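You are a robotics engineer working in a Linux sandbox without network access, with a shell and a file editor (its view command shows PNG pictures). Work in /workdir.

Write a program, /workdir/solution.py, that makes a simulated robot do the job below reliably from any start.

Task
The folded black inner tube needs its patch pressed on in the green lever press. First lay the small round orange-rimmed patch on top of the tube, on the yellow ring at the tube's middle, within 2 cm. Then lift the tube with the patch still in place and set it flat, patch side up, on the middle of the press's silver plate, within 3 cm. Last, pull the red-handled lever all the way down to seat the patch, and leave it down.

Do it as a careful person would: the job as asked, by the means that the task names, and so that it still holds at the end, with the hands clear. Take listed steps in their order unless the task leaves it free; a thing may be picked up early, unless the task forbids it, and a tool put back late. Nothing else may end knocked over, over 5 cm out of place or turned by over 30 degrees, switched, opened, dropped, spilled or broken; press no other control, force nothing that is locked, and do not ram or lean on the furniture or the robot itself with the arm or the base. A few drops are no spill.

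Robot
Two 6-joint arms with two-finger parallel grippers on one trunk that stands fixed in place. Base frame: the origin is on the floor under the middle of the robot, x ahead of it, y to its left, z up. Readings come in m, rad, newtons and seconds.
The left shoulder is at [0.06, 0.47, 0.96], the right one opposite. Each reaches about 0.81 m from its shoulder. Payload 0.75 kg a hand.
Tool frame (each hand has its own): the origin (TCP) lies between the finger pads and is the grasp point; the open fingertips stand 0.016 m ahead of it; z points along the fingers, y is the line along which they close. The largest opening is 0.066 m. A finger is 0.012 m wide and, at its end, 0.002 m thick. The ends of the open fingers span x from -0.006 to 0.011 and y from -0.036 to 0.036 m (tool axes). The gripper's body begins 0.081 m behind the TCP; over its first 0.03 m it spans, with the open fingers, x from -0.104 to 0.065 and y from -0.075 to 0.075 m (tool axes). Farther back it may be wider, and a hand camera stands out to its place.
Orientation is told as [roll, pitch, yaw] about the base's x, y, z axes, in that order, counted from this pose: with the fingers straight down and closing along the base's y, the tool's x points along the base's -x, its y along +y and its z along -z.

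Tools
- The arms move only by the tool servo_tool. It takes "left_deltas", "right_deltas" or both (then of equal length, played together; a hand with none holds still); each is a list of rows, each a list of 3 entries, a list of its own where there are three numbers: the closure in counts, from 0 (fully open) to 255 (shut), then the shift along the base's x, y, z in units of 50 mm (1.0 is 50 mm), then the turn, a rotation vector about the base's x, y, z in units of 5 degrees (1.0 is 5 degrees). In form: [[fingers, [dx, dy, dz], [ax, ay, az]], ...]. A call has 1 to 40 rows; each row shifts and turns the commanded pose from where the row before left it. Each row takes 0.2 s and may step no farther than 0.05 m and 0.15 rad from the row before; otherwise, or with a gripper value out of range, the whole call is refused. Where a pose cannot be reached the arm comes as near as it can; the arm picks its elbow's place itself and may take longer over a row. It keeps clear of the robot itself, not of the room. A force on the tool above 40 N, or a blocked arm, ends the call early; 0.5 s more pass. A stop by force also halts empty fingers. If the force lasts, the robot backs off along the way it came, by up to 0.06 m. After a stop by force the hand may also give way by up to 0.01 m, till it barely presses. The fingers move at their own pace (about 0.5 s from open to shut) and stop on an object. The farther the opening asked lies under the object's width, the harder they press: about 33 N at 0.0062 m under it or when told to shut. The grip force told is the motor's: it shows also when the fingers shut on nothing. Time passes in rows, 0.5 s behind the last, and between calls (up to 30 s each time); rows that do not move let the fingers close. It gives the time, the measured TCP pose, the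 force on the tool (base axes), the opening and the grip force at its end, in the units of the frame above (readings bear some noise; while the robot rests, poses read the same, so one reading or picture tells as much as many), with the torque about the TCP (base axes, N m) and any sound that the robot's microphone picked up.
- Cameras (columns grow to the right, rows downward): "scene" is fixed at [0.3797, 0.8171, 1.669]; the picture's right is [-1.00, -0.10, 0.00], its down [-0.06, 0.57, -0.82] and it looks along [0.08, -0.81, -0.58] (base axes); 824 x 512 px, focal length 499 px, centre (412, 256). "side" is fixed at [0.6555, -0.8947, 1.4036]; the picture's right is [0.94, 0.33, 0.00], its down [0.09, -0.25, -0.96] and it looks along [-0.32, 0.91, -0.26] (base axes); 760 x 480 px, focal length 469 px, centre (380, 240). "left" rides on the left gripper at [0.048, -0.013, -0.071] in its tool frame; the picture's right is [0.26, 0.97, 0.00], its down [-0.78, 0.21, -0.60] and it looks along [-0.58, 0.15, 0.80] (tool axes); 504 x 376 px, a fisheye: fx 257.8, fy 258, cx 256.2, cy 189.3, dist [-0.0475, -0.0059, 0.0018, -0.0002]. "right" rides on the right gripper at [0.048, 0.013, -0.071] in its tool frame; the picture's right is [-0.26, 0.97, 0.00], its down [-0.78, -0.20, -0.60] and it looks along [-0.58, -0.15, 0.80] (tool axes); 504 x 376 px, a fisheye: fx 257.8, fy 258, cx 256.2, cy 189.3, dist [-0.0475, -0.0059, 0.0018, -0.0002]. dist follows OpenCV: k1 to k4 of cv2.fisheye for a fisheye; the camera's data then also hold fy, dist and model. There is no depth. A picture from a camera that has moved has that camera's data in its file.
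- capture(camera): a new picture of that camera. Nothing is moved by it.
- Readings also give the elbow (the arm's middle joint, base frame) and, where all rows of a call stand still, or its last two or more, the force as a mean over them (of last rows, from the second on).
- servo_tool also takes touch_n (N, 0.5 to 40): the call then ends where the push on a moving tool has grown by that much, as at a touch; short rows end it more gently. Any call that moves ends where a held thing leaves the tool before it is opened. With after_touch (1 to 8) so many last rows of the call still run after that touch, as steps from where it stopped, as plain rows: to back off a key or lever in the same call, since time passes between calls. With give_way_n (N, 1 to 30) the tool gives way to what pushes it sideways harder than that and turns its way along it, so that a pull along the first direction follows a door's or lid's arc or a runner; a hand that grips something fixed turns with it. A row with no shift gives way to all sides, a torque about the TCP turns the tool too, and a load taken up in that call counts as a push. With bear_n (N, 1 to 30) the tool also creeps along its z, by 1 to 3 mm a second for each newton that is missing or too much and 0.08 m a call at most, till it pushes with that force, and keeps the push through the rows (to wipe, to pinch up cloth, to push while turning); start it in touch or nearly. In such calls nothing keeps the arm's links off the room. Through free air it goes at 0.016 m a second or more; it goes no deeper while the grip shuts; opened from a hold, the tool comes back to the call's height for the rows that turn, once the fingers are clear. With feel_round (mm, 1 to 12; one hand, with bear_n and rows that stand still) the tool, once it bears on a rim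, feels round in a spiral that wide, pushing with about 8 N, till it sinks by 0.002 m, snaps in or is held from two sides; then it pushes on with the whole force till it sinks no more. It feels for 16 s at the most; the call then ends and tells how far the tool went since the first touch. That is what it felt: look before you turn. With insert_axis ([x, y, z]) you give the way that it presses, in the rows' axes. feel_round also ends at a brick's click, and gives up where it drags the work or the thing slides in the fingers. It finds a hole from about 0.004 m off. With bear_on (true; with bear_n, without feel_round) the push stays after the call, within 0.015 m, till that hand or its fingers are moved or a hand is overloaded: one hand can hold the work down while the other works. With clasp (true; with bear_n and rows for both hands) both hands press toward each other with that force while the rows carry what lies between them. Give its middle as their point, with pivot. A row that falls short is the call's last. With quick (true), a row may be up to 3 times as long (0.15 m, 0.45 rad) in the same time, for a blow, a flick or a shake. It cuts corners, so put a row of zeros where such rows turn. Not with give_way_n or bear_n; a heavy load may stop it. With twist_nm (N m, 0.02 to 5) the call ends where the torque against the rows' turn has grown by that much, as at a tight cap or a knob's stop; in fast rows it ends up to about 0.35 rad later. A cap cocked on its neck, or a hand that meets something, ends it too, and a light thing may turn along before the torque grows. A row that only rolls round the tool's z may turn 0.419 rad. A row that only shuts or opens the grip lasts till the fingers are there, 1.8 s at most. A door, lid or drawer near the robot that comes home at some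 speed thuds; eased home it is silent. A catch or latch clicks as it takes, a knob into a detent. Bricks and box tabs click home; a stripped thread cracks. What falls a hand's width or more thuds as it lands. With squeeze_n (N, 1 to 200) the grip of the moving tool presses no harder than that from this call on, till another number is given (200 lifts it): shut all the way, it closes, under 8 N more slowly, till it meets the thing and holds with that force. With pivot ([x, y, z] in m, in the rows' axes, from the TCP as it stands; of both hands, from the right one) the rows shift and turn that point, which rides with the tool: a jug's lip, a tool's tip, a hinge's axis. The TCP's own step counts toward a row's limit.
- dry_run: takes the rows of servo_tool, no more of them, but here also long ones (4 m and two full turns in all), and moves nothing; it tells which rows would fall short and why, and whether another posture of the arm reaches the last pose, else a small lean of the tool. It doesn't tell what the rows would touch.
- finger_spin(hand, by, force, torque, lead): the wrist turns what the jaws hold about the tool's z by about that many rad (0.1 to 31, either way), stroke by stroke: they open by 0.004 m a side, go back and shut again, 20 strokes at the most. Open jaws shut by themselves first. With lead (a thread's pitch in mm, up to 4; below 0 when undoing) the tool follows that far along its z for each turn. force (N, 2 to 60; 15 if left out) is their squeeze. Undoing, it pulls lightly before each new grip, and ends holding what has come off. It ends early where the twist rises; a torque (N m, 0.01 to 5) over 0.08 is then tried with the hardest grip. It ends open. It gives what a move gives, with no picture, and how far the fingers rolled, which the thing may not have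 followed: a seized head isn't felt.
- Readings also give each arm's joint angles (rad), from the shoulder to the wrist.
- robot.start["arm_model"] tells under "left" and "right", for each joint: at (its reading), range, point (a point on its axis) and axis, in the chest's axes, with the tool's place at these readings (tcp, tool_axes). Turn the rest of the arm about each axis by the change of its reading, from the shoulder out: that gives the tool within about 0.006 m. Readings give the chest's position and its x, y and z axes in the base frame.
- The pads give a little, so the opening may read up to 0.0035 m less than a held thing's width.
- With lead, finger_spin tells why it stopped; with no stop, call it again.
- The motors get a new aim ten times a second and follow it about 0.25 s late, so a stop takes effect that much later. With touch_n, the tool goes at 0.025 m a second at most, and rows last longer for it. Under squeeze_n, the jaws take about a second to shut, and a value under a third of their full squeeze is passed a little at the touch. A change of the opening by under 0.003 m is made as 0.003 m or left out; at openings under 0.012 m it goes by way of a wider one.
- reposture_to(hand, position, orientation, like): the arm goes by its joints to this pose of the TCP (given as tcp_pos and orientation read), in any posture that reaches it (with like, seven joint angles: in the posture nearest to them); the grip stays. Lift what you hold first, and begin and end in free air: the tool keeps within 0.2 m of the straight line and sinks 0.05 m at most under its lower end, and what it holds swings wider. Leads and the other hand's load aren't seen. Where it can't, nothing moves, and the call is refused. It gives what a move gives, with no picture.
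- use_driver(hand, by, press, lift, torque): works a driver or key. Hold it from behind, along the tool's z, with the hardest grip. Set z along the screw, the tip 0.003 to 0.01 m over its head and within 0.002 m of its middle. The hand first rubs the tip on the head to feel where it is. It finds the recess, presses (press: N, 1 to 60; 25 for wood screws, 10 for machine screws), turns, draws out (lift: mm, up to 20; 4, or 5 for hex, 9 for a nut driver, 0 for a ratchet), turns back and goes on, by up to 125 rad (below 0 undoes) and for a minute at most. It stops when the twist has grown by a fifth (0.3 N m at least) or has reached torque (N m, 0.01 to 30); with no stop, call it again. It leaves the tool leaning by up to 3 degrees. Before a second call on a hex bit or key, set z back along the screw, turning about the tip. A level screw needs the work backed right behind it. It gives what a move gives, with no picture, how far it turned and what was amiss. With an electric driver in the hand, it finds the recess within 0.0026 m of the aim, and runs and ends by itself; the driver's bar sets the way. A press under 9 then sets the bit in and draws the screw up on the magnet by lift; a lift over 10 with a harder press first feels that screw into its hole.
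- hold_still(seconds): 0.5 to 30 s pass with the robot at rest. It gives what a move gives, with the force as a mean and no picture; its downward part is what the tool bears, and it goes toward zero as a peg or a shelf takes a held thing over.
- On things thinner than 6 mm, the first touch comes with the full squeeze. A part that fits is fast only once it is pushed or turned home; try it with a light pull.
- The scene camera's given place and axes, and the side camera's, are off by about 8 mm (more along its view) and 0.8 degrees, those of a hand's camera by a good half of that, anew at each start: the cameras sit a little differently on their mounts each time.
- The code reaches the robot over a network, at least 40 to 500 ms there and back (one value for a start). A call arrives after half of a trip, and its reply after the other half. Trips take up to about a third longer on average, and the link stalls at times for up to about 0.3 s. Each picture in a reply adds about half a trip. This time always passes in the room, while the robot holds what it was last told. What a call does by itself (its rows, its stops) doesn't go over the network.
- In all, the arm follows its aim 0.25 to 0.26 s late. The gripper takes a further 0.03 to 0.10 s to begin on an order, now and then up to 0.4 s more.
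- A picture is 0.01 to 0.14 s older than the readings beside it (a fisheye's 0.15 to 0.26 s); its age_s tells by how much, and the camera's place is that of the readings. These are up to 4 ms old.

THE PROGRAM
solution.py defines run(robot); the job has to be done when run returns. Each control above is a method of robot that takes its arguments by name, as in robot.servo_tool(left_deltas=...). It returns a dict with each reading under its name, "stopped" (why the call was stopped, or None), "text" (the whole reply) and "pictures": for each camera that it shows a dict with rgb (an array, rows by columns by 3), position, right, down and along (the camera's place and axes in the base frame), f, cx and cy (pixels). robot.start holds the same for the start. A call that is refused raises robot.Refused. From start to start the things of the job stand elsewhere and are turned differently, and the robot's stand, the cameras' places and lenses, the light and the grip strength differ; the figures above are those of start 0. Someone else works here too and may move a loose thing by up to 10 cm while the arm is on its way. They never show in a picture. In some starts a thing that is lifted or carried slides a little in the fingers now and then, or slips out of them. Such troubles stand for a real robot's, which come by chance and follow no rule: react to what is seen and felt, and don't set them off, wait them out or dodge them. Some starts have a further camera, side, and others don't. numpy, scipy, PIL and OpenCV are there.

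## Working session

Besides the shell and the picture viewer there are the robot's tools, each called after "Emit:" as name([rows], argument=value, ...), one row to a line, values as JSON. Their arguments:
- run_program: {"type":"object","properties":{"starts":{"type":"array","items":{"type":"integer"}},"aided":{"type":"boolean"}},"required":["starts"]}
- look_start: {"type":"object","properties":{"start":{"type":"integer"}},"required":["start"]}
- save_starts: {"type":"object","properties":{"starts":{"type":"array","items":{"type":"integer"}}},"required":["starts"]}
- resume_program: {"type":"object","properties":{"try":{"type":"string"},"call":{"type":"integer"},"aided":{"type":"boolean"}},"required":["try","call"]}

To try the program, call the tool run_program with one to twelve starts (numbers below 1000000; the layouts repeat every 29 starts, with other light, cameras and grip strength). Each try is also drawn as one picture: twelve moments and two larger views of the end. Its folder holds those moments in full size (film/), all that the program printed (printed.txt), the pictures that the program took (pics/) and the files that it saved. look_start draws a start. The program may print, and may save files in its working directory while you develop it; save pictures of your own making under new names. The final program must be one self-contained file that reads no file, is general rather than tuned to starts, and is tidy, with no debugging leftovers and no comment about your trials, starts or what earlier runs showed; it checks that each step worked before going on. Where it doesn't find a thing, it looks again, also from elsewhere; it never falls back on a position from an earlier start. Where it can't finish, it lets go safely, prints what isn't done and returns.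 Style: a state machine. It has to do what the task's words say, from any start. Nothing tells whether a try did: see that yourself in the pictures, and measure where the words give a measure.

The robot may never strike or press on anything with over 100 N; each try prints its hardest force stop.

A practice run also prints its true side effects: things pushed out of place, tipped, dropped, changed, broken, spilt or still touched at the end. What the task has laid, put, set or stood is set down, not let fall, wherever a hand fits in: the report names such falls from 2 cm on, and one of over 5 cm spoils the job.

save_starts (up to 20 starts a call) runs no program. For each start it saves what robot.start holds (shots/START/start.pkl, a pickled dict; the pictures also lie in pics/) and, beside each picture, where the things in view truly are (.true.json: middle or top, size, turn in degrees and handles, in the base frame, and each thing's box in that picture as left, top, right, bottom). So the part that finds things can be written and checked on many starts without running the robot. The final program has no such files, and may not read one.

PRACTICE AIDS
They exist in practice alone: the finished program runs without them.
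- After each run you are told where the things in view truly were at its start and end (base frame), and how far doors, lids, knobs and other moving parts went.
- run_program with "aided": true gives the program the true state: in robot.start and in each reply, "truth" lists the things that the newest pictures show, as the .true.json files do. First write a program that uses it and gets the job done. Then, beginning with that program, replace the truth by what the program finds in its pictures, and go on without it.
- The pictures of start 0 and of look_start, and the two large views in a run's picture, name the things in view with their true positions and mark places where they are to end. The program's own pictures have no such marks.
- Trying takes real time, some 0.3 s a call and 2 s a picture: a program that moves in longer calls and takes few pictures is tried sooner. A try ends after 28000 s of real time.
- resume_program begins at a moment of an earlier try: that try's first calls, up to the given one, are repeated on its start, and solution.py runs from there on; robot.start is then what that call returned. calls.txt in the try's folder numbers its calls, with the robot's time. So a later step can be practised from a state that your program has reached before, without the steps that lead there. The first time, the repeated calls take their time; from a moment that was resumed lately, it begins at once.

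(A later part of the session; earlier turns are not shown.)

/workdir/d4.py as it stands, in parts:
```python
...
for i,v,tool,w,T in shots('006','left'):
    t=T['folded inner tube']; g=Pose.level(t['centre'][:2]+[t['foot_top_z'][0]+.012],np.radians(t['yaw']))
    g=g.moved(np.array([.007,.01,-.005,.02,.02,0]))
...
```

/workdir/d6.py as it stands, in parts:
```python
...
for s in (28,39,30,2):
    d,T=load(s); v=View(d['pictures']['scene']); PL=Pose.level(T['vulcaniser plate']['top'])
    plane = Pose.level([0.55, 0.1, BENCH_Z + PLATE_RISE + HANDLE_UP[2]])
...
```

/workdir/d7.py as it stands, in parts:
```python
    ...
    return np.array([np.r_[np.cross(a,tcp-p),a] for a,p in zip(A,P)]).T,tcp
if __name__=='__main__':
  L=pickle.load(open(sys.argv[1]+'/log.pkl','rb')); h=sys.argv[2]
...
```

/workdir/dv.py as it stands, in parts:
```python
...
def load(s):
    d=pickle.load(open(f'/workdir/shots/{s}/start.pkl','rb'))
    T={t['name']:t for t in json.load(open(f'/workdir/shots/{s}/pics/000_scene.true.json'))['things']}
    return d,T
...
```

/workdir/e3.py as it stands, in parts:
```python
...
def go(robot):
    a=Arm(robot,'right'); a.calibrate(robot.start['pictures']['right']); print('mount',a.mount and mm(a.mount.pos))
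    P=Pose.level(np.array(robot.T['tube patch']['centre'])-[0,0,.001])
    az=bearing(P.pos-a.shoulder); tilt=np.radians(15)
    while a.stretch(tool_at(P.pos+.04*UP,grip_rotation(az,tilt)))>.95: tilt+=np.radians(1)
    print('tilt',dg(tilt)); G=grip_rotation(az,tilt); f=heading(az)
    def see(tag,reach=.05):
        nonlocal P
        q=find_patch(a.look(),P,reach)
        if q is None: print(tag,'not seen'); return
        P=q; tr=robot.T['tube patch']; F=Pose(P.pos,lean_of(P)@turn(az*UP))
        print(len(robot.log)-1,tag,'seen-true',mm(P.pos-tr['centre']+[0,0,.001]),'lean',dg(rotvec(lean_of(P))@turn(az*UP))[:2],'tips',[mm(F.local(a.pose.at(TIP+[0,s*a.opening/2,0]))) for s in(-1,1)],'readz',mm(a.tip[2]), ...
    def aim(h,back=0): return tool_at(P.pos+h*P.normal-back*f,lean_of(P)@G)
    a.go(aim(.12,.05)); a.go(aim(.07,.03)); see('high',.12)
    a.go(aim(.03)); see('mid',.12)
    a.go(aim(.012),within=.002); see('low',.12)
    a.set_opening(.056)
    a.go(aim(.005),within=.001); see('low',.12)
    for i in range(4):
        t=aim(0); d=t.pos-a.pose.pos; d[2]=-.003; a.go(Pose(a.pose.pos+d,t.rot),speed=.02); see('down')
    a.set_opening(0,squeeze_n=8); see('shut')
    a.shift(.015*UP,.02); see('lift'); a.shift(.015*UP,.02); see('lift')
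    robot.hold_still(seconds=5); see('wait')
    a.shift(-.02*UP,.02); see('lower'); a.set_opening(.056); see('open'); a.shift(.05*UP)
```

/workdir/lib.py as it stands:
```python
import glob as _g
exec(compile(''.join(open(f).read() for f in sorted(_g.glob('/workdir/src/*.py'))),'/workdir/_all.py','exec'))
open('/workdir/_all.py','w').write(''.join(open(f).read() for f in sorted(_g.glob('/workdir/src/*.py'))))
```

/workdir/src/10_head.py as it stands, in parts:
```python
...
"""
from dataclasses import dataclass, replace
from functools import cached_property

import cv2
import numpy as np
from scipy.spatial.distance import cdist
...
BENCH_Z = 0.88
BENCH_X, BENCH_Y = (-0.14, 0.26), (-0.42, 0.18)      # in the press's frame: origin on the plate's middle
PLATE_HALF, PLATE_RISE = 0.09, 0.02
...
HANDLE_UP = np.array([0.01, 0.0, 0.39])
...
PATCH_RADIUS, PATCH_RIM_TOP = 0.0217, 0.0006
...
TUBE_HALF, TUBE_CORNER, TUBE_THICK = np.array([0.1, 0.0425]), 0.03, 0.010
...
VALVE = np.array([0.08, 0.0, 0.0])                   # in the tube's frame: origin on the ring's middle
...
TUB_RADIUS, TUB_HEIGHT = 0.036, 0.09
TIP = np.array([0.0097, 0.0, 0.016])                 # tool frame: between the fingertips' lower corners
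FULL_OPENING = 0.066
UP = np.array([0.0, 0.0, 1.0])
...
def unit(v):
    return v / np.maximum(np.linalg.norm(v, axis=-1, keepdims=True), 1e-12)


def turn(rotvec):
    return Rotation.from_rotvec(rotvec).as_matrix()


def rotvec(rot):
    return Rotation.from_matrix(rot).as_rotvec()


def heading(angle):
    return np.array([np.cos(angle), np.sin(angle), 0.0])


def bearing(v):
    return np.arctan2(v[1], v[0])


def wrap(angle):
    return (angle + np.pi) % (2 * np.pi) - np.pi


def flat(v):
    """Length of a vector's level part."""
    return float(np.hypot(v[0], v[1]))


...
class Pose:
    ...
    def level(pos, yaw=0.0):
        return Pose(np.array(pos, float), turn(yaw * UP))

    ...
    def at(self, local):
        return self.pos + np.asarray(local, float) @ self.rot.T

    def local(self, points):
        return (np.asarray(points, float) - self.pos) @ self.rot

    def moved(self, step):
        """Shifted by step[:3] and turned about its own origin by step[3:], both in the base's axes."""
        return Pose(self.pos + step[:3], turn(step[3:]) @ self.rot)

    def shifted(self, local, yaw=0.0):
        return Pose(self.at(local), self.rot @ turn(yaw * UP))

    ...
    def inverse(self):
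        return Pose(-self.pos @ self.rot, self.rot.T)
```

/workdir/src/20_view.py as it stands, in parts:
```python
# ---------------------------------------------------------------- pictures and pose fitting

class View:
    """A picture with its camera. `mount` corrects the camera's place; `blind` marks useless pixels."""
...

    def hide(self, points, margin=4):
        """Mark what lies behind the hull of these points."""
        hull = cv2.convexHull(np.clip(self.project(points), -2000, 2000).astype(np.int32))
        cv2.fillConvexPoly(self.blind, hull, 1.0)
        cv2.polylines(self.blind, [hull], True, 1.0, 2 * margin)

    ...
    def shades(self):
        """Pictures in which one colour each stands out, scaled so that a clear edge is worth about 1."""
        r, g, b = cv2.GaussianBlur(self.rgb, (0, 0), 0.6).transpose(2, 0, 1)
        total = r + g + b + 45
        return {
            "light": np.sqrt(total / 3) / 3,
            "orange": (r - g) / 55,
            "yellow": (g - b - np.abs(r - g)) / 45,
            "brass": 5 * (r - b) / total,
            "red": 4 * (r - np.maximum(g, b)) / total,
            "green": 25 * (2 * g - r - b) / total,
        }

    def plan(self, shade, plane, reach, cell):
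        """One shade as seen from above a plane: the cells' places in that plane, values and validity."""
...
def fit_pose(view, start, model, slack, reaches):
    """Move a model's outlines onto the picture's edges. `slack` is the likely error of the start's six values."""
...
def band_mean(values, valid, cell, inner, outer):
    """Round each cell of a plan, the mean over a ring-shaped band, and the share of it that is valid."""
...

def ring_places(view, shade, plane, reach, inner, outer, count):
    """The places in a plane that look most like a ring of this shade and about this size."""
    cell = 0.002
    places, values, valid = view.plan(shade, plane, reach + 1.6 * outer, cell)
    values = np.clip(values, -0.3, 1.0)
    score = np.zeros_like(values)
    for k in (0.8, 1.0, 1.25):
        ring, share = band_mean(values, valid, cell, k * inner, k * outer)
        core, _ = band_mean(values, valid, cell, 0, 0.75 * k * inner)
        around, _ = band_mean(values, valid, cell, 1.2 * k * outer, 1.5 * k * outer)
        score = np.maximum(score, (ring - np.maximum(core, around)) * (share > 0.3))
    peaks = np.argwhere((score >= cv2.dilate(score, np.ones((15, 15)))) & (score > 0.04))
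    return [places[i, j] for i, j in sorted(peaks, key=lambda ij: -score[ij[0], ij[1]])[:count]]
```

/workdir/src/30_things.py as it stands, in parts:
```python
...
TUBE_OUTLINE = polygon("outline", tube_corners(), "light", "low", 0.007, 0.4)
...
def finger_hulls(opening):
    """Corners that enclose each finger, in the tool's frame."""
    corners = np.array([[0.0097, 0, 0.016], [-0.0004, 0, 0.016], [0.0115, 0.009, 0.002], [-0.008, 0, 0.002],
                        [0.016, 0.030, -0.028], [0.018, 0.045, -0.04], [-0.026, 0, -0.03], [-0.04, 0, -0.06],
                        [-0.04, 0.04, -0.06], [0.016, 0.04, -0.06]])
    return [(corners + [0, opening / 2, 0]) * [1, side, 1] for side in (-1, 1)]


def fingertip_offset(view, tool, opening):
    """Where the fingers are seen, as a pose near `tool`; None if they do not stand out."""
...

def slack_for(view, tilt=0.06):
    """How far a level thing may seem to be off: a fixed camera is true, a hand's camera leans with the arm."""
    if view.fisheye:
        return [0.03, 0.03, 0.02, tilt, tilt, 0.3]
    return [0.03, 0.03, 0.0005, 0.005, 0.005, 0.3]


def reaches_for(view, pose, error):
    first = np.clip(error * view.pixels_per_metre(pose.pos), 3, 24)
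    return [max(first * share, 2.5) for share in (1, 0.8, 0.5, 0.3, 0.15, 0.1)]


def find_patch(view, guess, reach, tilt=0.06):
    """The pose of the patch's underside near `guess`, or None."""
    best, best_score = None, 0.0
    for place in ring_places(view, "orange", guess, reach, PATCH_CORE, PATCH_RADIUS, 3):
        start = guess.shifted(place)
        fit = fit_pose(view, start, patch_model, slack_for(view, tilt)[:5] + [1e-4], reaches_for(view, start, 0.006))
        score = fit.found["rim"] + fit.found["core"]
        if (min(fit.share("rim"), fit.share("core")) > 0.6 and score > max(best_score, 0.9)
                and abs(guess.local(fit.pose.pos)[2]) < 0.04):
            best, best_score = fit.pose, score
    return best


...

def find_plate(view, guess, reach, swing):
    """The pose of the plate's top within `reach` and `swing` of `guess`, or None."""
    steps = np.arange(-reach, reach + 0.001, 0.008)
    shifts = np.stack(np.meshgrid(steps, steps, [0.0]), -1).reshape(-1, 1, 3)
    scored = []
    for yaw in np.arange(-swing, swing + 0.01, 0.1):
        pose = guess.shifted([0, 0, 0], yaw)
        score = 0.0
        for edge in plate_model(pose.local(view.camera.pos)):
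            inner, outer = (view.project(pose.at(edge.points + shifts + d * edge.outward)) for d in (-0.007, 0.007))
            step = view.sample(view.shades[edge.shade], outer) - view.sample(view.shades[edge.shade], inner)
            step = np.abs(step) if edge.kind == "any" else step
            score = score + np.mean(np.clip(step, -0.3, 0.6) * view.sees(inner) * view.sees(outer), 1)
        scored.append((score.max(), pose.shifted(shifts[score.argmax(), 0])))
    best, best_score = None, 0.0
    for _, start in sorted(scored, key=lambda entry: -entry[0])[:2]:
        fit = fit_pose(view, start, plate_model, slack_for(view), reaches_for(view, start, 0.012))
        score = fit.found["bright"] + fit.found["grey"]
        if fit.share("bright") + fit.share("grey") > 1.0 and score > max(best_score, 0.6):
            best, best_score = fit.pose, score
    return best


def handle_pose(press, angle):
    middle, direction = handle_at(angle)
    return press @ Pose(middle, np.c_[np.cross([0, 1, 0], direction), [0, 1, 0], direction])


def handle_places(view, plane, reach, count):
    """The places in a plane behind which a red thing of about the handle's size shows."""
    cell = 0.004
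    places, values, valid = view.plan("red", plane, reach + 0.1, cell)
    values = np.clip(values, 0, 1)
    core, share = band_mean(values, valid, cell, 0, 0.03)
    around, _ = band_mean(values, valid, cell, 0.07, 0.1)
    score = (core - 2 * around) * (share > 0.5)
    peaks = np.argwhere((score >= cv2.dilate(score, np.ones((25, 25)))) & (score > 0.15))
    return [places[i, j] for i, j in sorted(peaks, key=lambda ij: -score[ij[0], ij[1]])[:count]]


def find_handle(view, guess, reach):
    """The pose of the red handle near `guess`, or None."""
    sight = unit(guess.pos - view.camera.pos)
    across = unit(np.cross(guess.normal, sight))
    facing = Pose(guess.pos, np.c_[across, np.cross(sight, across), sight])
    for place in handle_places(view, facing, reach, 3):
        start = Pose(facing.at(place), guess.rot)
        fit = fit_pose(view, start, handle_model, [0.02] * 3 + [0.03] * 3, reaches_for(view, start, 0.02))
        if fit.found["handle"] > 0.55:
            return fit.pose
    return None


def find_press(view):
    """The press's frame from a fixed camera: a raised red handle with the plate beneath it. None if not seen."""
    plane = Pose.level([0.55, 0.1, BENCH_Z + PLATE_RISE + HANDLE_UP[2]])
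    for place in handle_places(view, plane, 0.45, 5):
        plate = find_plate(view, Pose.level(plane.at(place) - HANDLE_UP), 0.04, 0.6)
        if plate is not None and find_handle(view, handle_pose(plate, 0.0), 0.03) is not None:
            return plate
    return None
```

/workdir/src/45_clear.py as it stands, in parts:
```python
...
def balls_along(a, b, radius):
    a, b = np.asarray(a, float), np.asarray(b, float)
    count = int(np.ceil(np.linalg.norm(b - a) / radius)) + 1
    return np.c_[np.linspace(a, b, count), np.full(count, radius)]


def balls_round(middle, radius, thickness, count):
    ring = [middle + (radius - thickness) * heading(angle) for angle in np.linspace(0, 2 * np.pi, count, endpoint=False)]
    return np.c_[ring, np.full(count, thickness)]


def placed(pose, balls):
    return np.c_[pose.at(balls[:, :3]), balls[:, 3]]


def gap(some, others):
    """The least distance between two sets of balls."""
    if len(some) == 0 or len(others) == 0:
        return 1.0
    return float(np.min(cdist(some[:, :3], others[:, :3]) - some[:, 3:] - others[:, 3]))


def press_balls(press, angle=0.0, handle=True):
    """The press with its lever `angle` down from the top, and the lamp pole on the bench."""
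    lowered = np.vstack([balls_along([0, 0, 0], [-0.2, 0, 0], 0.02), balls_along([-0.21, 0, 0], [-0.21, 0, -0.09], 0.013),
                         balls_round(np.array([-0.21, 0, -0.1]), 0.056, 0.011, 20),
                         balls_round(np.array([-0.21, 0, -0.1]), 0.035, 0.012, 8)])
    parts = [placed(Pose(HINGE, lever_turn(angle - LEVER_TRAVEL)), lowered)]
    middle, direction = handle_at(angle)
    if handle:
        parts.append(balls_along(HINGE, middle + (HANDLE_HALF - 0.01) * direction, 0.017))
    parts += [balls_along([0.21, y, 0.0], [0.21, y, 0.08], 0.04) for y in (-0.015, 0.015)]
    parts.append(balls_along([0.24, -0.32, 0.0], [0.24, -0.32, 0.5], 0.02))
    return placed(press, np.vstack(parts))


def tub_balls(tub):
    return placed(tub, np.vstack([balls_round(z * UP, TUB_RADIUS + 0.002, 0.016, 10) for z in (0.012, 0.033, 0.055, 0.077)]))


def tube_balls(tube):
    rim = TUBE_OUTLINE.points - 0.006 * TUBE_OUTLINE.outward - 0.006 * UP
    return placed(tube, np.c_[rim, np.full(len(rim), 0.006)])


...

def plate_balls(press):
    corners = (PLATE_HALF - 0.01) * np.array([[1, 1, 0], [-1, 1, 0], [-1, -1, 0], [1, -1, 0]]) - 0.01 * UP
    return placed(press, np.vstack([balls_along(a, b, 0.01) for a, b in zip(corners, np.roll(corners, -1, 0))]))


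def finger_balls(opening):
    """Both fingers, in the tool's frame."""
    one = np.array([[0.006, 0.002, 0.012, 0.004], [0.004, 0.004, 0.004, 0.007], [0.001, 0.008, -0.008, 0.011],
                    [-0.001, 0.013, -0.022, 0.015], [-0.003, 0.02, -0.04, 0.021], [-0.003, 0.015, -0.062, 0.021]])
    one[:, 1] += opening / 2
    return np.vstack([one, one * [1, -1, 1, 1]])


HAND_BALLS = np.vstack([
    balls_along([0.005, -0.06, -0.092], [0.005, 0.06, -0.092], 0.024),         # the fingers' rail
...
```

```bash
cd /workdir && python3 - <<'E'
import re
def sub(f,a,b):
    s=open(f).read(); assert s.count(a)==1,(f,a,s.count(a)); open(f,'w').write(s.replace(a,b))
sub('src/10_head.py','from functools import cached_property\n','from functools import cached_property\nfrom itertools import product\nfrom typing import Callable\n')
sub('src/10_head.py','from dataclasses import','from collections import Counter\nfrom dataclasses import')
sub('src/10_head.py','''    def shifted(self, local, yaw=0.0):''','''    def plus(self, shift):
        return Pose(self.pos + shift, self.rot)

    def toward(self, other, share):
        return self.moved(share * np.r_[other.pos - self.pos, rotvec(other.rot @ self.rot.T)])

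    def swung(self, pivot, spin):
        """Turned by a rotation matrix about a point."""
        return Pose(pivot + spin @ (self.pos - pivot), spin @ self.rot)

    def shifted(self, local, yaw=0.0):''')
sub('src/20_view.py','''            "green": 25''','''            "blue": 8 * (b - np.maximum(r, g)) / total,
            "green": 25''')
sub('src/20_view.py','''    def hide(self''','''    def onto(self, point, height):
        """Where the line of sight to a point meets a level plane."""
        sight = point - self.camera.pos
        return self.camera.pos + sight * (height - self.camera.pos[2]) / sight[2]

    def facing(self, point):
        """The plane through a point that faces the camera."""
        sight = unit(point - self.camera.pos)
        across = unit(np.cross(self.camera.rot[:, 1], sight))
        return Pose(point, np.c_[across, np.cross(sight, across), sight])

    def hide(self''')
s=open('src/20_view.py').read()
i=s.index('    peaks = np.argwhere((score >= cv2.dilate(score, np.ones((15')
s=s[:i]+'''    return peaks(places, score, reach, 15, 0.04)[:count]


def blob_places(view, shade, plane, reach, count):
    """The places in a plane behind which a spot of this shade, some centimetres wide, shows."""
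    cell = 0.004
    places, values, valid = view.plan(shade, plane, reach + 0.1, cell)
    values = np.clip(values, 0, 1)
    core, share = band_mean(values, valid, cell, 0, 0.03)
    around, _ = band_mean(values, valid, cell, 0.08, 0.1)
    return peaks(places, (core - 2 * around) * (share > 0.5), reach, 25, 0.15)[:count]


'''
s=s.replace('''def ring_places(''','''def peaks(places, score, reach, window, least):
    """The places of a plan's local maxima within `reach`, best first."""
    tops = (score >= cv2.dilate(score, np.ones((window, window)))) & (score > least)
    tops &= np.abs(places).max(-1) <= reach
    return places[tops][np.argsort(-score[tops])]


def ring_places(''')
open('src/20_view.py','w').write(s)
s=open('src/30_things.py').read()
i=s.index('def handle_places(')
s=s[:i]+'''def find_handle(view, guess, reach):
    """The pose of the red handle near `guess`, or None."""
    facing = view.facing(guess.pos)
    for place in blob_places(view, "red", facing, reach, 3):
        start = Pose(facing.at(place), guess.rot)
        fit = fit_pose(view, start, handle_model, [0.02] * 3 + [0.06] * 3, reaches_for(view, start, 0.02))
        if fit.found["handle"] > 0.55:
            return fit.pose
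    return None


def shows_handle(view, press, angle, reach):
    """Whether something red shows where the handle would be with the lever at this angle."""
    return len(blob_places(view, "red", view.facing(handle_pose(press, angle).pos), reach, 1)) > 0


def find_press(view):
    """The press's frame, sought before the robot: a raised red handle with the plate beneath it. None if not seen."""
    area = Pose.level([0.55, 0.1, BENCH_Z + PLATE_RISE])
    beneath_red = blob_places(view, "red", area.plus(HANDLE_UP[2] * UP), 0.45, 5)
    guesses = [(area.shifted(place - [HANDLE_UP[0], 0, 0]), 0.04) for place in beneath_red] + [(area, 0.3)]
    for guess, reach in guesses:
        plate = find_plate(view, guess, reach, 0.6)
        if plate is not None and shows_handle(view, plate, 0.0, 0.05):
            return plate
    return None


def find_tub(view, guess, reach):
    """The foot of the blue-lidded tub near `guess`, or None."""
    band = guess.plus((TUB_HEIGHT - 0.012) * UP)
    return next((guess.shifted(place) for place in blob_places(view, "blue", band, reach, 1)), None)


'''
s=s.replace('< 0.04):','< 0.06):').replace(', tilt=0.06):\n    """The pose','):\n    """The pose').replace('slack_for(view, tilt)','slack_for(view)')
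s=s.replace('def slack_for(view, tilt=0.06)','def slack_for(view)').replace('[0.03, 0.03, 0.02, tilt, tilt, 0.3]','[0.03, 0.03, 0.02, 0.06, 0.06, 0.3]')
s=s.replace('def find_plate(view, guess, reach, swing):','def find_plate(view, guess, reach, swing=0.1):')
open('src/30_things.py','w').write(s)
E
cat > src/40_arm.py <<'E'
# ---------------------------------------------------------------- the arms

FINGERS_DOWN = np.diag([-1.0, 1.0, -1.0])
SHOULDER_SLACK = 0.033       # rad that the shoulder's command turns, on reversing, before the joint follows


class Stopped(Exception):
    """The robot ended a move early."""


def grip_rotation(azimuth, tilt):
    """Fingers that close level, pointing toward `azimuth` and `tilt` away from straight down."""
    return turn(azimuth * UP) @ turn([0.0, -tilt, 0.0]) @ FINGERS_DOWN


def tool_at(tip, rot):
    return Pose(tip - rot @ TIP, rot)


def between(path, stride, swing):
    """Poses along straight lines through a path, at most `stride` and `swing` apart, without the first."""
    poses = []
    for a, b in zip(path, path[1:]):
        length, angle = np.linalg.norm(b.pos - a.pos), np.linalg.norm(rotvec(b.rot @ a.rot.T))
        count = int(np.ceil(max(length / stride, angle / swing, 1)))
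        poses += [a.toward(b, i / count) for i in range(1, count + 1)]
    return poses


class Arm:
    """One arm with its hand camera. `pose` is the tool's pose as read, put right by what the camera last saw.
    All moves are steps from that pose, since the soft joints never quite reach their command."""

    def __init__(self, robot, side):
        self.robot, self.side = robot, side
        self.grip, self.slack = 0, SHOULDER_SLACK / 2
        self.mount, self.error = None, Pose.level([0, 0, 0])
        self.read(robot.start)
        self.home = self.pose
        model = robot.start["arm_model"][side]
        shoulder, elbow, wrist = (np.array(model["point"][i]) for i in (1, 3, 5))
        self.shoulder = shoulder + robot.start["chest position"]
        self.span = np.linalg.norm(elbow - shoulder) + np.linalg.norm(wrist - elbow)
        self.hand_length = np.linalg.norm(model["tcp"] - wrist)
        if side in robot.start["pictures"]:
            self.calibrate(robot.start["pictures"][side])

    def read(self, reply):
        rot = Rotation.from_euler("xyz", reply[self.side + "_orientation"]).as_matrix() @ FINGERS_DOWN
        self.reading = Pose(np.array(reply[self.side + "_tcp_pos"]), rot)
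        self.opening = reply[self.side + "_gripper_width"]
        self.force = np.array(reply[self.side + "_force"])
        self.stopped = reply["stopped"]

    @property
    def pose(self):
        return self.reading @ self.error

    def wrist(self, pose):
        return pose.pos - self.hand_length * pose.normal

    def stretch(self, pose):
        """The share of its full span that the arm needs for a tool pose."""
        return np.linalg.norm(self.wrist(pose) - self.shoulder) / self.span

    def shoulder_angle(self, pose):
        """How far the upper arm points above the level."""
        return np.arcsin(unit(self.wrist(pose) - self.shoulder)[2]) + np.arccos(min(self.stretch(pose), 1.0))

    def outward(self, pose):
        return heading(bearing(self.wrist(pose) - self.shoulder))

    def elbow(self, pose):
        angle = self.shoulder_angle(pose)
        return self.shoulder + self.span / 2 * (np.cos(angle) * self.outward(pose) + np.sin(angle) * UP)

    def play(self, poses, **options):
        """Command one tool pose a row and then rest for a row; False if the robot stopped it."""
        aims = [self.reading] + [pose @ self.error.inverse() for pose in poses]
        rows = [[self.grip, ((b.pos - a.pos) / 0.05).tolist(), (np.degrees(rotvec(b.rot @ a.rot.T)) / 5).tolist()]
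                for a, b in zip(aims, aims[1:] + aims[-1:])]
        for first in range(0, len(rows), 40):
            self.read(self.robot.servo_tool(**{self.side + "_deltas": rows[first:first + 40]}, **options))
            if self.stopped:
                self.slack = SHOULDER_SLACK / 2
                return False
        return True

    def follow(self, path, speed):
        """Pass through tool poses at `speed` (m/s), taking up the shoulder's slack wherever it reverses."""
        poses, slack, angle = [], self.slack, self.shoulder_angle(self.pose)
        for pose in between([self.pose, *path], 0.2 * speed, min(1.5 * speed, 0.11)):
            change = self.shoulder_angle(pose) - angle
            if abs(change) > 0.006:
                slack, angle = SHOULDER_SLACK * (change > 0), angle + change
            poses.append(pose.swung(self.shoulder, turn((slack - self.slack) * np.cross(self.outward(pose), UP))))
        if not self.play(poses):
            raise Stopped(self.stopped)
        short = self.shoulder_angle(path[-1]) - self.shoulder_angle(self.pose)
        self.slack = np.clip(slack + short, 0, SHOULDER_SLACK)

    def go(self, *path, speed=0.11, within=None):
        """Follow a path; with `within`, make up what the soft joints leave to the last pose."""
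        self.follow(path, speed)
        for _ in range(2):
            if within is not None and np.linalg.norm(path[-1].pos - self.pose.pos) > within:
                self.follow(path[-1:], speed)

    def set_opening(self, opening, **options):
        self.grip = int(round(255 * (1 - opening / FULL_OPENING)))
        self.play([], **options)

    def calibrate(self, picture):
        """Set the camera's true place on the hand from where it sees the fingertips."""
        view = View(picture)
        seen = fingertip_offset(view, self.reading, self.opening)
        if seen is not None:
            self.mount = view.camera.inverse() @ self.reading @ seen.inverse() @ view.camera

    def look(self):
        picture = self.robot.capture(camera=self.side)["pictures"][self.side]
        if self.mount is None and self.opening > 0.045:
            self.calibrate(picture)
        view = View(picture, self.mount)
        view.camera = self.pose @ self.reading.inverse() @ view.camera
        for hull in finger_hulls(self.opening):
            view.hide(self.pose.at(hull), 4 if self.mount else 20)
        return view

    def align(self, view, seen, height):
        """Put the tool's pose and the view right, so that a seen thing lies level at `height`. Returns its pose."""
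        upright = seen.swung(self.wrist(self.pose), turn(unit(np.cross(seen.normal, UP)) * seen.tilt))
        upright.pos[2] = height
        correction = upright @ seen.inverse()
        self.error = self.reading.inverse() @ correction @ self.pose
        view.camera = correction @ view.camera
        return upright


E
cat > src/50_world.py <<'E'
# ---------------------------------------------------------------- what is known of the bench

@dataclass(eq=False)
class Thing:
    name: str
    find: Callable
    rise: float                  # of its origin over what it stands on
    pose: Pose = None            # None while it is not found
    seen_by: Arm = None          # the hand that last saw it there


@dataclass(eq=False)
class Load(Thing):
    """A thing that is carried, and how it is held."""
    rim: np.ndarray = None       # balls along its edge, in its own frame
    grip: np.ndarray = None      # where the fingertips go, in its own frame
    ahead: float = 0.0           # and how far past that place they go
    bear: float = 0.0            # how far the command goes below it, so that both fingertips touch down
    opening: float = 0.0
    widths: tuple = ()           # openings that mean a sound hold
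    squeeze: float = 200.0
    tilt: float = 0.0            # the hand's best lean
    tolerance: float = 0.0       # how far off its goal it may be seen to lie

    def grasp(self, pose, rot):
        """The tool pose that holds it as it lies at `pose`."""
        return tool_at(pose.at(self.grip) + self.ahead * heading(bearing(rot[:, 2])), rot)


class World:
    def __init__(self):
        self.press = Thing("press", find_plate, PLATE_RISE)
        self.tub = Thing("tub", find_tub, 0.0)
        self.patch = Load("patch", find_patch, 0.0, rim=balls_round(0.003 * UP, PATCH_RADIUS, 0.003, 16),
                          grip=np.zeros(3), bear=0.004, opening=0.058, widths=(0.036, 0.047), squeeze=8.0,
                          tilt=np.radians(20), tolerance=0.015)
        self.tube = Load("tube", find_tube, TUBE_THICK, rim=TUBE_RIM, grip=VALVE + 0.003 * UP, ahead=0.003,
                         opening=0.03, widths=(0.003, 0.012), tilt=np.radians(38), tolerance=0.024)
        self.lever = 0.0

    def on_bench(self, point, margin=0.0):
        x, y, _ = self.press.pose.local(point)
        return BENCH_X[0] + margin < x < BENCH_X[1] - margin and BENCH_Y[0] + margin < y < BENCH_Y[1] - margin

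    def on_tube(self, point):
        return self.tube.pose is not None and np.all(np.abs(self.tube.pose.local(point)[:2]) < TUBE_HALF)

    def height(self, thing, point):
        """The height of a thing's origin when it lies at a place."""
        if thing is self.patch and self.on_tube(point):
            return self.tube.pose.pos[2]
        on_plate = isinstance(thing, Load) and np.all(np.abs(self.press.pose.local(point)[:2]) < PLATE_HALF)
        return BENCH_Z + PLATE_RISE * on_plate + thing.rise

    def base(self, load):
        """The thing on whose middle a load belongs."""
        return self.tube if load is self.patch else self.press

    def goal(self, load):
        return self.base(load).pose.pos + load.rise * UP

    def in_place(self, load):
        return load.seen_by is not None and flat(load.pose.pos - self.goal(load)) < load.tolerance

    def missing(self):
        return [thing for thing in (self.press, self.tube, self.patch) if thing.pose is None]

    def put(self, thing, pose, seen_by=None):
        """Note a thing's new pose, or None if it is lost. A patch on the tube goes along with it."""
        patch = self.patch
        if thing is self.tube and patch.pose is not None and self.on_tube(patch.pose.pos):
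            patch.pose = pose and pose @ thing.pose.inverse() @ patch.pose
            patch.seen_by = patch.seen_by if seen_by else None
        thing.pose, thing.seen_by = pose, seen_by

    def sight(self, thing, view, arm=None, align=False):
        """Seek a thing in a view, near its last place or else all over the bench; True if it is there."""
        if thing.pose is not None:
            seen = thing.find(view, thing.pose, 0.06 if thing is self.press else 0.14)
        else:
            middle = self.press.pose.at([np.mean(BENCH_X), np.mean(BENCH_Y), thing.rise - PLATE_RISE])
            seen = thing.find(view, Pose.level(middle, self.press.pose.yaw), 0.33)
        if seen is None or not self.on_bench(seen.pos, -0.04):
            return False
        height = self.height(thing, seen.pos)
        if align:
            seen = arm.align(view, seen, height)
        self.put(thing, Pose.level(view.onto(seen.pos, height), seen.yaw), arm)
        return True

    def observe(self, view, arm, held=None):
        """Note all that a hand's view shows, and put the hand's pose right by it. Returns the things seen."""
        seen = []
        for thing in (self.tube, self.press, self.patch, self.tub):
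            if thing is not held and self.sight(thing, view, arm, align=not seen and thing is not self.tub):
                seen.append(thing)
        return seen

    def obstacles(self, load=None, wary=1.0, handle=True):
        """What a hand with this load keeps clear of, as pairs of balls and the margin to them."""
        tall = [press_balls(self.press.pose, self.lever, handle)]
        low = [plate_balls(self.press.pose)]
        if self.tub.pose is not None:
            tall.append(tub_balls(self.tub.pose))
        if self.tube.pose is not None and load is not self.tube:
            low.append(placed(self.tube.pose, np.vstack([TUBE_RIM, VALVE_BALLS])))
        return [(np.vstack(tall), 0.04 * wary), (np.vstack(low), 0.015 * wary)]


E
python3 - <<'E'
s=open('/workdir/src/45_clear.py').read()
i=s.index('def tube_balls'); j=s.index('def plate_balls')
s=s[:i]+s[j:]
s=s.replace("[-0.21, 0, -0.1]), 0.056","[-0.21, 0, -0.103]), 0.056").replace("[-0.21, 0, -0.1]), 0.035","[-0.21, 0, -0.103]), 0.035")
s=s.replace('''HAND_BALLS = np''','''TUBE_RIM = np.c_[TUBE_OUTLINE.points - 0.005 * (TUBE_OUTLINE.outward + UP), np.full(len(TUBE_OUTLINE.points), 0.005)]
VALVE_BALLS = balls_along(VALVE, VALVE + 0.022 * UP, 0.005)
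HAND_BALLS = np''')
open('/workdir/src/45_clear.py','w').write(s)
E
cat > src/60_plan.py <<'E'
# ---------------------------------------------------------------- planning: costs are 0 when easy and 1 at a limit

TILTS = np.radians([15, 22, 30, 38, 44, 50, 55])
SWERVES = np.radians(np.arange(-75, 76, 15))         # of the fingers from the arm's own direction
HOVER = 0.05                                         # stand-off from a grasp
CARRY_GAP = 0.017                                    # between a carried thing and what it passes over
RELAY_COST = 0.4


def ramp(value, easy, limit):
    return max(0.0, (value - easy) / (limit - easy)) ** 3


def crowding(balls, obstacles):
    """The cost of passing so close to the obstacles; what lies lower than all of the balls does not count."""
    floor = np.min(balls[:, 2] - balls[:, 3]) + 0.004
    return sum(ramp(gap(balls, group[group[:, 2] + group[:, 3] > floor]), margin, 0.0) for group, margin in obstacles)


def hand_body(opening):
    return np.vstack([HAND_BALLS, finger_balls(opening)])


def strain(arm, tool, body, obstacles):
    """The cost of a tool pose: reach, a nearly straight wrist, and clearance of the forearm and of `body`."""
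    stretch = arm.stretch(tool)
    if stretch > 1.0:
        return ramp(stretch, 0.9, 0.995)
    elbow, wrist = arm.elbow(tool), arm.wrist(tool)
    bend = np.arccos(np.clip(unit(wrist - elbow) @ tool.normal, -1, 1))
    balls = np.vstack([placed(tool, body), balls_along(elbow, wrist, 0.035)])
    return (ramp(stretch, 0.9, 0.995) + ramp(stretch, 0.45, 0.25) + 0.4 * ramp(bend, 0.4, 0.0)
            + crowding(balls, obstacles))


def stand_off(tool, distance):
    """A tool pose drawn back and up from a grasp."""
    return tool.plus(distance * unit(UP - 2 * tool.normal))


def route(world, arm, start, end, body, obstacles, hold=None):
    """The cheapest way between two tool poses, with its cost. With a load in `hold` it stays low over the bench."""
    def cost(path):
        poses = between([start, *path], 0.025, 0.15)
        total = sum(strain(arm, pose, body, obstacles) + 0.02 for pose in poses)
        if hold is not None:
            total += 0.15 * sum(not world.on_bench((pose @ hold).pos, 0.015) for pose in poses)
        return total

    paths = [[end]]
    rises = (0.0, 0.06, 0.12) if hold is None else (0.0,)
    for back, rise, shares in product((0.0, 0.03, 0.07, 0.12, 0.18), rises, ((0.5,), (0.15, 0.85), (0.3,), (0.7,))):
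        detour = rise * UP - back * world.press.pose.rot[:, 0]
        paths.append([start.toward(end, share).plus(detour) for share in shares] + [end])
    return min(((cost(path), path) for path in paths), key=lambda option: option[0])


def vantages(world, arm, place):
    """Tool poses from which a hand's camera sees a place, best first."""
    body, obstacles = hand_body(FULL_OPENING), world.obstacles(wary=2.0)
    options = []
    for swerve in np.radians([0, -25, 25, 50]):
        azimuth = bearing(place - arm.shoulder) + swerve
        tools = {back: tool_at(place + 0.11 * UP - back * heading(azimuth), grip_rotation(azimuth, np.radians(30)))
                 for back in (0.08, 0.12, 0.16, 0.2, 0.25)}
        options.append(min(((strain(arm, tool, body, obstacles) + back + 0.05 * abs(swerve), tool)
                            for back, tool in tools.items()), key=lambda option: option[0]))
    return [tool for cost, tool in sorted(options, key=lambda option: option[0]) if cost < 1.2]


def standing_cost(arm, tool, body, obstacles):
    """The cost of coming in to a tool pose, and of leaving it."""
    cost = strain(arm, tool, body, obstacles)
    return cost if cost > 1 else max(cost, strain(arm, stand_off(tool, HOVER), body, obstacles))


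def laden_body(load, hold):
    return np.vstack([hand_body(load.opening), placed(hold, load.rim)])


def plan_placing(world, arm, load, tool, hold, place):
    """The best way to turn a load, held as `hold` by a hand now at `tool`, as it is set on a place: cost and pose."""
    body, obstacles = laden_body(load, hold), world.obstacles(load)
    options = []
    for swerve in SWERVES:
        swing = wrap(bearing(place - arm.shoulder) + swerve - bearing(tool.normal))
        pose = Pose.level(place, (tool @ hold).yaw + swing)
        cost = standing_cost(arm, pose @ hold.inverse(), body, obstacles)
        options.append((cost + 0.06 * swerve ** 2 + 0.04 * swing ** 2 if cost < 1 else np.inf, pose))
    return min(options, key=lambda option: option[0])


@dataclass
class Carry:
    cost: float
    arm: Arm = None
    rot: np.ndarray = None       # of the hand as it takes the load
    end: Pose = None             # of the load
    relay: bool = False          # whether it ends on the bench, to be taken on from there


def plan_leg(world, arm, load, source, place):
    """The best way for one arm to take a load from a pose to a place."""
    body, obstacles = hand_body(load.opening), world.obstacles(load)
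    picks = []
    for tilt, swerve in product(TILTS, SWERVES):
        tool = load.grasp(source, grip_rotation(bearing(source.at(load.grip) - arm.shoulder) + swerve, tilt))
        cost = standing_cost(arm, tool, body, obstacles)
        if cost < 1:
            comfort = 0.06 * swerve ** 2 + 0.5 * (tilt - load.tilt) ** 2 + ramp(tilt, np.radians(40), np.radians(59))
            picks.append((cost + comfort, tool))
    best = Carry(np.inf)
    for cost, tool in sorted(picks, key=lambda pick: pick[0]):
        if cost < best.cost:
            placing, end = plan_placing(world, arm, load, tool, tool.inverse() @ source, place)
            if cost + placing < best.cost:
                best = Carry(cost + placing, arm, tool.rot, end)
    return best


def relay_places(world, arms, load, count):
    """Free places on the bench that lie within easy reach of all these arms."""
    obstacles = world.obstacles(load, wary=2.0)
    options = []
    for x, y in product(np.arange(*BENCH_X, 0.015), np.arange(*BENCH_Y, 0.015)):
        pose = Pose.level(world.press.pose.at([x, y, load.rise - PLATE_RISE]), load.pose.yaw)
        distance = flat(pose.pos - load.pose.pos)
        if world.on_bench(pose.pos, 0.035) and distance > 0.03 and world.height(load, pose.pos) < pose.pos[2] + 0.005:
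            reach = sum(ramp(flat(pose.at(load.grip) - arm.shoulder), 0.6, 0.76) for arm in arms)
            options.append((reach + crowding(placed(pose, load.rim), obstacles) + distance, pose.pos))
    return [place for _, place in sorted(options, key=lambda option: option[0])[:count]]


def plan_carry(world, arms, load):
    """The next carry on a load's way to its goal: straight there, or to where another grasp can take it on."""
    def direct(source):
        return min((plan_leg(world, arm, load, source, world.goal(load)) for arm in arms), key=lambda leg: leg.cost)

    best = direct(load.pose)
    if best.cost > RELAY_COST + 0.3:
        for place, arm in product(relay_places(world, arms, load, 5), arms):
            first = plan_leg(world, arm, load, load.pose, place)
            if first.cost + RELAY_COST < best.cost:
                cost = first.cost + RELAY_COST + direct(first.end).cost
                if cost < best.cost:
                    best = replace(first, cost=cost, relay=True)
    return best if best.arm else None


E
cat > t_plan.py <<'E'
from lib import *
from dv import load
import sys,time,pickle
class R: pass
def setup(s):
    d,T=load(s); r=R(); r.start=dict(d); r.start['pictures']={}; arms=[Arm(r,h) for h in('left','right')]
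    w=World(); w.press.pose=Pose.level(T['vulcaniser plate']['top'])
    w.tube.pose=Pose.level(T['folded inner tube']['centre'][:2]+[.89],np.pi/2); w.patch.pose=Pose.level(T['tube patch']['centre'][:2]+[.88])
    v=View(d['pictures']['scene']); w.sight(w.tub,v); return w,arms
def desc(w,c,load):
    if c is None: return 'NONE'
    t=load.grasp(load.pose,c.rot); hold=t.inverse()@load.pose; e=c.end@hold.inverse()
    ob=w.obstacles(load); b=hand_body(load.opening)
    return '%s%s c%.2f tilt %d az %d>%d st %.2f>%.2f gap %d>%d'%(c.arm.side[0],'*' if c.relay else ' ',c.cost,round(np.degrees(np.pi-t.tilt)),np.degrees(bearing(t.normal)),np.degrees(bearing(e.normal)),c.arm.stretch(t),c.arm.stretch(e),*(1e3*min(gap(placed(q,b),ob[0][0]),gap(placed(stand_off(q,HOVER),b),ob[0][0])) for q in (t,e)))
if __name__=='__main__':
  for s in [int(a) for a in sys.argv[1:]] or range(29):
    w,arms=setup(s); t0=time.time(); out=[]
    for load_ in (w.patch,w.tube):
        for k in range(3):
            c=plan_carry(w,arms,load_); out.append(desc(w,c,load_))
            if c is None: break
            if load_ is w.tube:
                t=load_.grasp(load_.pose,c.rot); hold=t.inverse()@load_.pose; e=c.end@hold.inverse(); b=laden_body(load_,hold); ob=w.obstacles(load_)
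                st=t.plus(.037*UP); cost,path=route(w,c.arm,st,e.plus(.017*UP),b,ob,hold)
                out[-1]+=' route %.2f n%d gap %d'%(cost,len(path),1e3*min(gap(placed(q,b),ob[0][0]) for q in between([st,*path],.01,.1)))
            w.put(load_,c.end)
            if not c.relay: break
    print(s,'%.1fs'%(time.time()-t0),'tub',w.tub.pose and np.round(w.press.pose.local(w.tub.pose.pos)[:2],2),' | '.join(out),flush=True)
E
python3 t_plan.py
```

```text
0 0.2s tub [ 0.16 -0.33] r  c0.10 tilt 44 az 28>44 st 0.87>0.90 gap 88>130 | l  c0.25 tilt 44 az -23>-67 st 0.82>0.90 gap 70>17 route 14.28 n3 gap -24
1 0.2s tub [ 0.1  -0.35] r  c0.32 tilt 50 az 48>44 st 0.82>0.93 gap 39>78 | l  c0.25 tilt 44 az -19>-67 st 0.82>0.91 gap 41>18 route 14.81 n3 gap -25
2 0.9s tub [ 0.11 -0.33] r* c0.77 tilt 30 az 37>40 st 0.88>0.90 gap 137>141 | l  c0.35 tilt 44 az -47>-51 st 0.96>0.84 gap 132>67 | l  c0.30 tilt 50 az -45>-61 st 0.74>0.89 gap 46>22 route 2.68 n2 gap 9
3 0.2s tub [ 0.16 -0.33] r  c0.01 tilt 22 az 55>42 st 0.67>0.86 gap 183>34 | l  c0.18 tilt 44 az -33>-80 st 0.83>0.72 gap 39>21 route 17.84 n3 gap -30
4 0.2s tub [ 0.18 -0.33] r  c0.10 tilt 44 az 37>47 st 0.90>0.81 gap 56>145 | l  c0.18 tilt 44 az -43>-89 st 0.75>0.91 gap 36>24 route 13.74 n3 gap -23
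5 0.2s tub [ 0.21 -0.32] r  c0.10 tilt 44 az 31>42 st 0.81>0.91 gap 218>162 | l  c0.25 tilt 44 az -22>-67 st 0.85>0.90 gap 63>17 route 14.80 n3 gap -25
6 0.2s tub [ 0.21 -0.34] r  c0.05 tilt 38 az 35>47 st 0.76>0.90 gap 216>160 | l  c0.25 tilt 44 az -9>-67 st 0.78>0.92 gap 89>19 route 22.86 n2 gap -35
7 0.2s tub [ 0.13 -0.33] r  c0.02 tilt 30 az 35>41 st 0.63>0.88 gap 173>70 | l  c0.18 tilt 44 az -44>-89 st 0.85>0.91 gap 33>23 route 15.19 n3 gap -26
8 0.2s tub [ 0.13 -0.35] r  c0.25 tilt 44 az 31>45 st 0.81>0.95 gap 138>156 | l  c0.27 tilt 50 az -50>-65 st 0.77>0.90 gap 54>24 route 2.57 n2 gap 4
9 0.2s tub [ 0.11 -0.31] r  c0.46 tilt 50 az 44>43 st 0.84>0.95 gap 97>101 | l  c0.28 tilt 50 az -48>-65 st 0.81>0.91 gap 32>24 route 2.63 n3 gap 12
10 0.2s tub [ 0.18 -0.33] r  c0.22 tilt 44 az 23>35 st 0.75>0.95 gap 203>72 | l  c0.41 tilt 50 az -37>-67 st 0.95>0.86 gap 50>24 route 5.34 n3 gap 1
11 0.8s tub [ 0.16 -0.33] r* c0.55 tilt 44 az 35>48 st 0.91>0.85 gap 89>181 | l  c0.05 tilt 38 az -46>-36 st 0.85>0.89 gap 142>60 | l  c0.28 tilt 44 az 0>-62 st 0.83>0.91 gap 56>18 route 18.51 n2 gap -32
12 0.3s tub [ 0.12 -0.37] r  c0.05 tilt 30 az 39>55 st 0.87>0.93 gap 64>153 | l  c0.20 tilt 44 az -26>-79 st 0.62>0.88 gap 105>22 route 20.46 n3 gap -37
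13 0.2s tub [ 0.15 -0.35] r  c0.10 tilt 38 az 37>51 st 0.90>0.93 gap 94>174 | l  c0.25 tilt 38 az -7>-62 st 0.74>0.92 gap 100>18 route 24.06 n1 gap -30
14 0.2s tub [ 0.13 -0.31] r  c0.00 tilt 22 az 43>57 st 0.67>0.81 gap 103>100 | l  c0.16 tilt 44 az -38>-95 st 0.62>0.80 gap 62>27 route 21.60 n2 gap -35
15 0.2s tub [ 0.21 -0.33] r  c0.05 tilt 38 az 29>45 st 0.89>0.83 gap 70>149 | l  c0.17 tilt 44 az -44>-89 st 0.78>0.91 gap 46>23 route 13.73 n3 gap -23
16 0.3s tub [ 0.2  -0.33] r  c0.00 tilt 22 az 38>54 st 0.74>0.70 gap 102>172 | l  c0.15 tilt 44 az -44>-95 st 0.70>0.79 gap 96>26 route 21.16 n3 gap -31
17 0.2s tub [ 0.14 -0.35] r  c0.17 tilt 38 az 2>32 st 0.92>0.86 gap 23>127 | l  c0.18 tilt 44 az -42>-89 st 0.75>0.91 gap 32>24 route 13.74 n3 gap -24
18 0.6s tub [ 0.11 -0.37] r* c0.62 tilt 38 az 33>42 st 0.91>0.89 gap 79>127 | l  c0.16 tilt 44 az -30>-48 st 0.93>0.86 gap 157>47 | l  c0.68 tilt 50 az -42>-61 st 0.77>0.89 gap 16>22 route 2.63 n3 gap 11
19 0.2s tub [ 0.11 -0.39] l  c0.50 tilt 50 az -45>-64 st 0.95>0.85 gap 119>39 | l  c0.45 tilt 50 az -43>-61 st 0.75>0.89 gap 28>22 route 2.51 n3 gap 11
20 0.2s tub [ 0.17 -0.33] r  c0.02 tilt 30 az 37>37 st 0.68>0.90 gap 187>71 | l  c0.20 tilt 44 az -43>-89 st 0.93>0.91 gap 36>24 route 17.17 n3 gap -29
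21 0.6s tub [ 0.19 -0.31] r* c0.60 tilt 38 az 33>43 st 0.93>0.91 gap 166>212 | l  c0.12 tilt 44 az -44>-47 st 0.91>0.92 gap 168>36 | l  c0.45 tilt 44 az 3>-46 st 0.89>0.92 gap 38>11 route 17.96 n3 gap -31
22 0.3s tub [ 0.11 -0.27] l  c0.20 tilt 44 az -53>-53 st 0.94>0.79 gap 153>59 | l  c0.25 tilt 44 az -47>-77 st 0.72>0.91 gap 35>18 route 7.78 n3 gap -8
23 0.2s tub [ 0.19 -0.33] r  c0.07 tilt 38 az 31>27 st 0.54>0.91 gap 213>32 | l  c0.38 tilt 44 az 4>-65 st 0.93>0.71 gap 38>16 route 21.46 n2 gap -31
24 0.3s tub [ 0.09 -0.37] l  c0.06 tilt 38 az -35>-38 st 0.91>0.84 gap 134>108 | l  c0.27 tilt 44 az -32>-72 st 0.74>0.92 gap 64>18 route 13.30 n3 gap -21
25 0.2s tub [ 0.11 -0.36] r  c0.18 tilt 44 az 52>39 st 0.74>0.94 gap 120>37 | l  c0.26 tilt 44 az -22>-67 st 0.92>0.90 gap 52>17 route 16.20 n3 gap -27
26 0.2s tub [ 0.14 -0.35] r  c0.01 tilt 22 az 29>45 st 0.81>0.92 gap 71>114 | l  c0.17 tilt 44 az -44>-89 st 0.79>0.91 gap 46>23 route 13.61 n3 gap -23
27 0.2s tub [ 0.18 -0.38] r  c0.02 tilt 30 az 44>41 st 0.77>0.91 gap 193>125 | l  c0.21 tilt 44 az -27>-74 st 0.86>0.86 gap 40>20 route 15.58 n3 gap -27
28 0.7s tub [ 0.12 -0.33] r  c0.83 tilt 50 az 47>41 st 0.81>0.98 gap 112>85 | l  c0.36 tilt 50 az -48>-65 st 0.86>0.91 gap 22>24 route 2.51 n3 gap 10
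```

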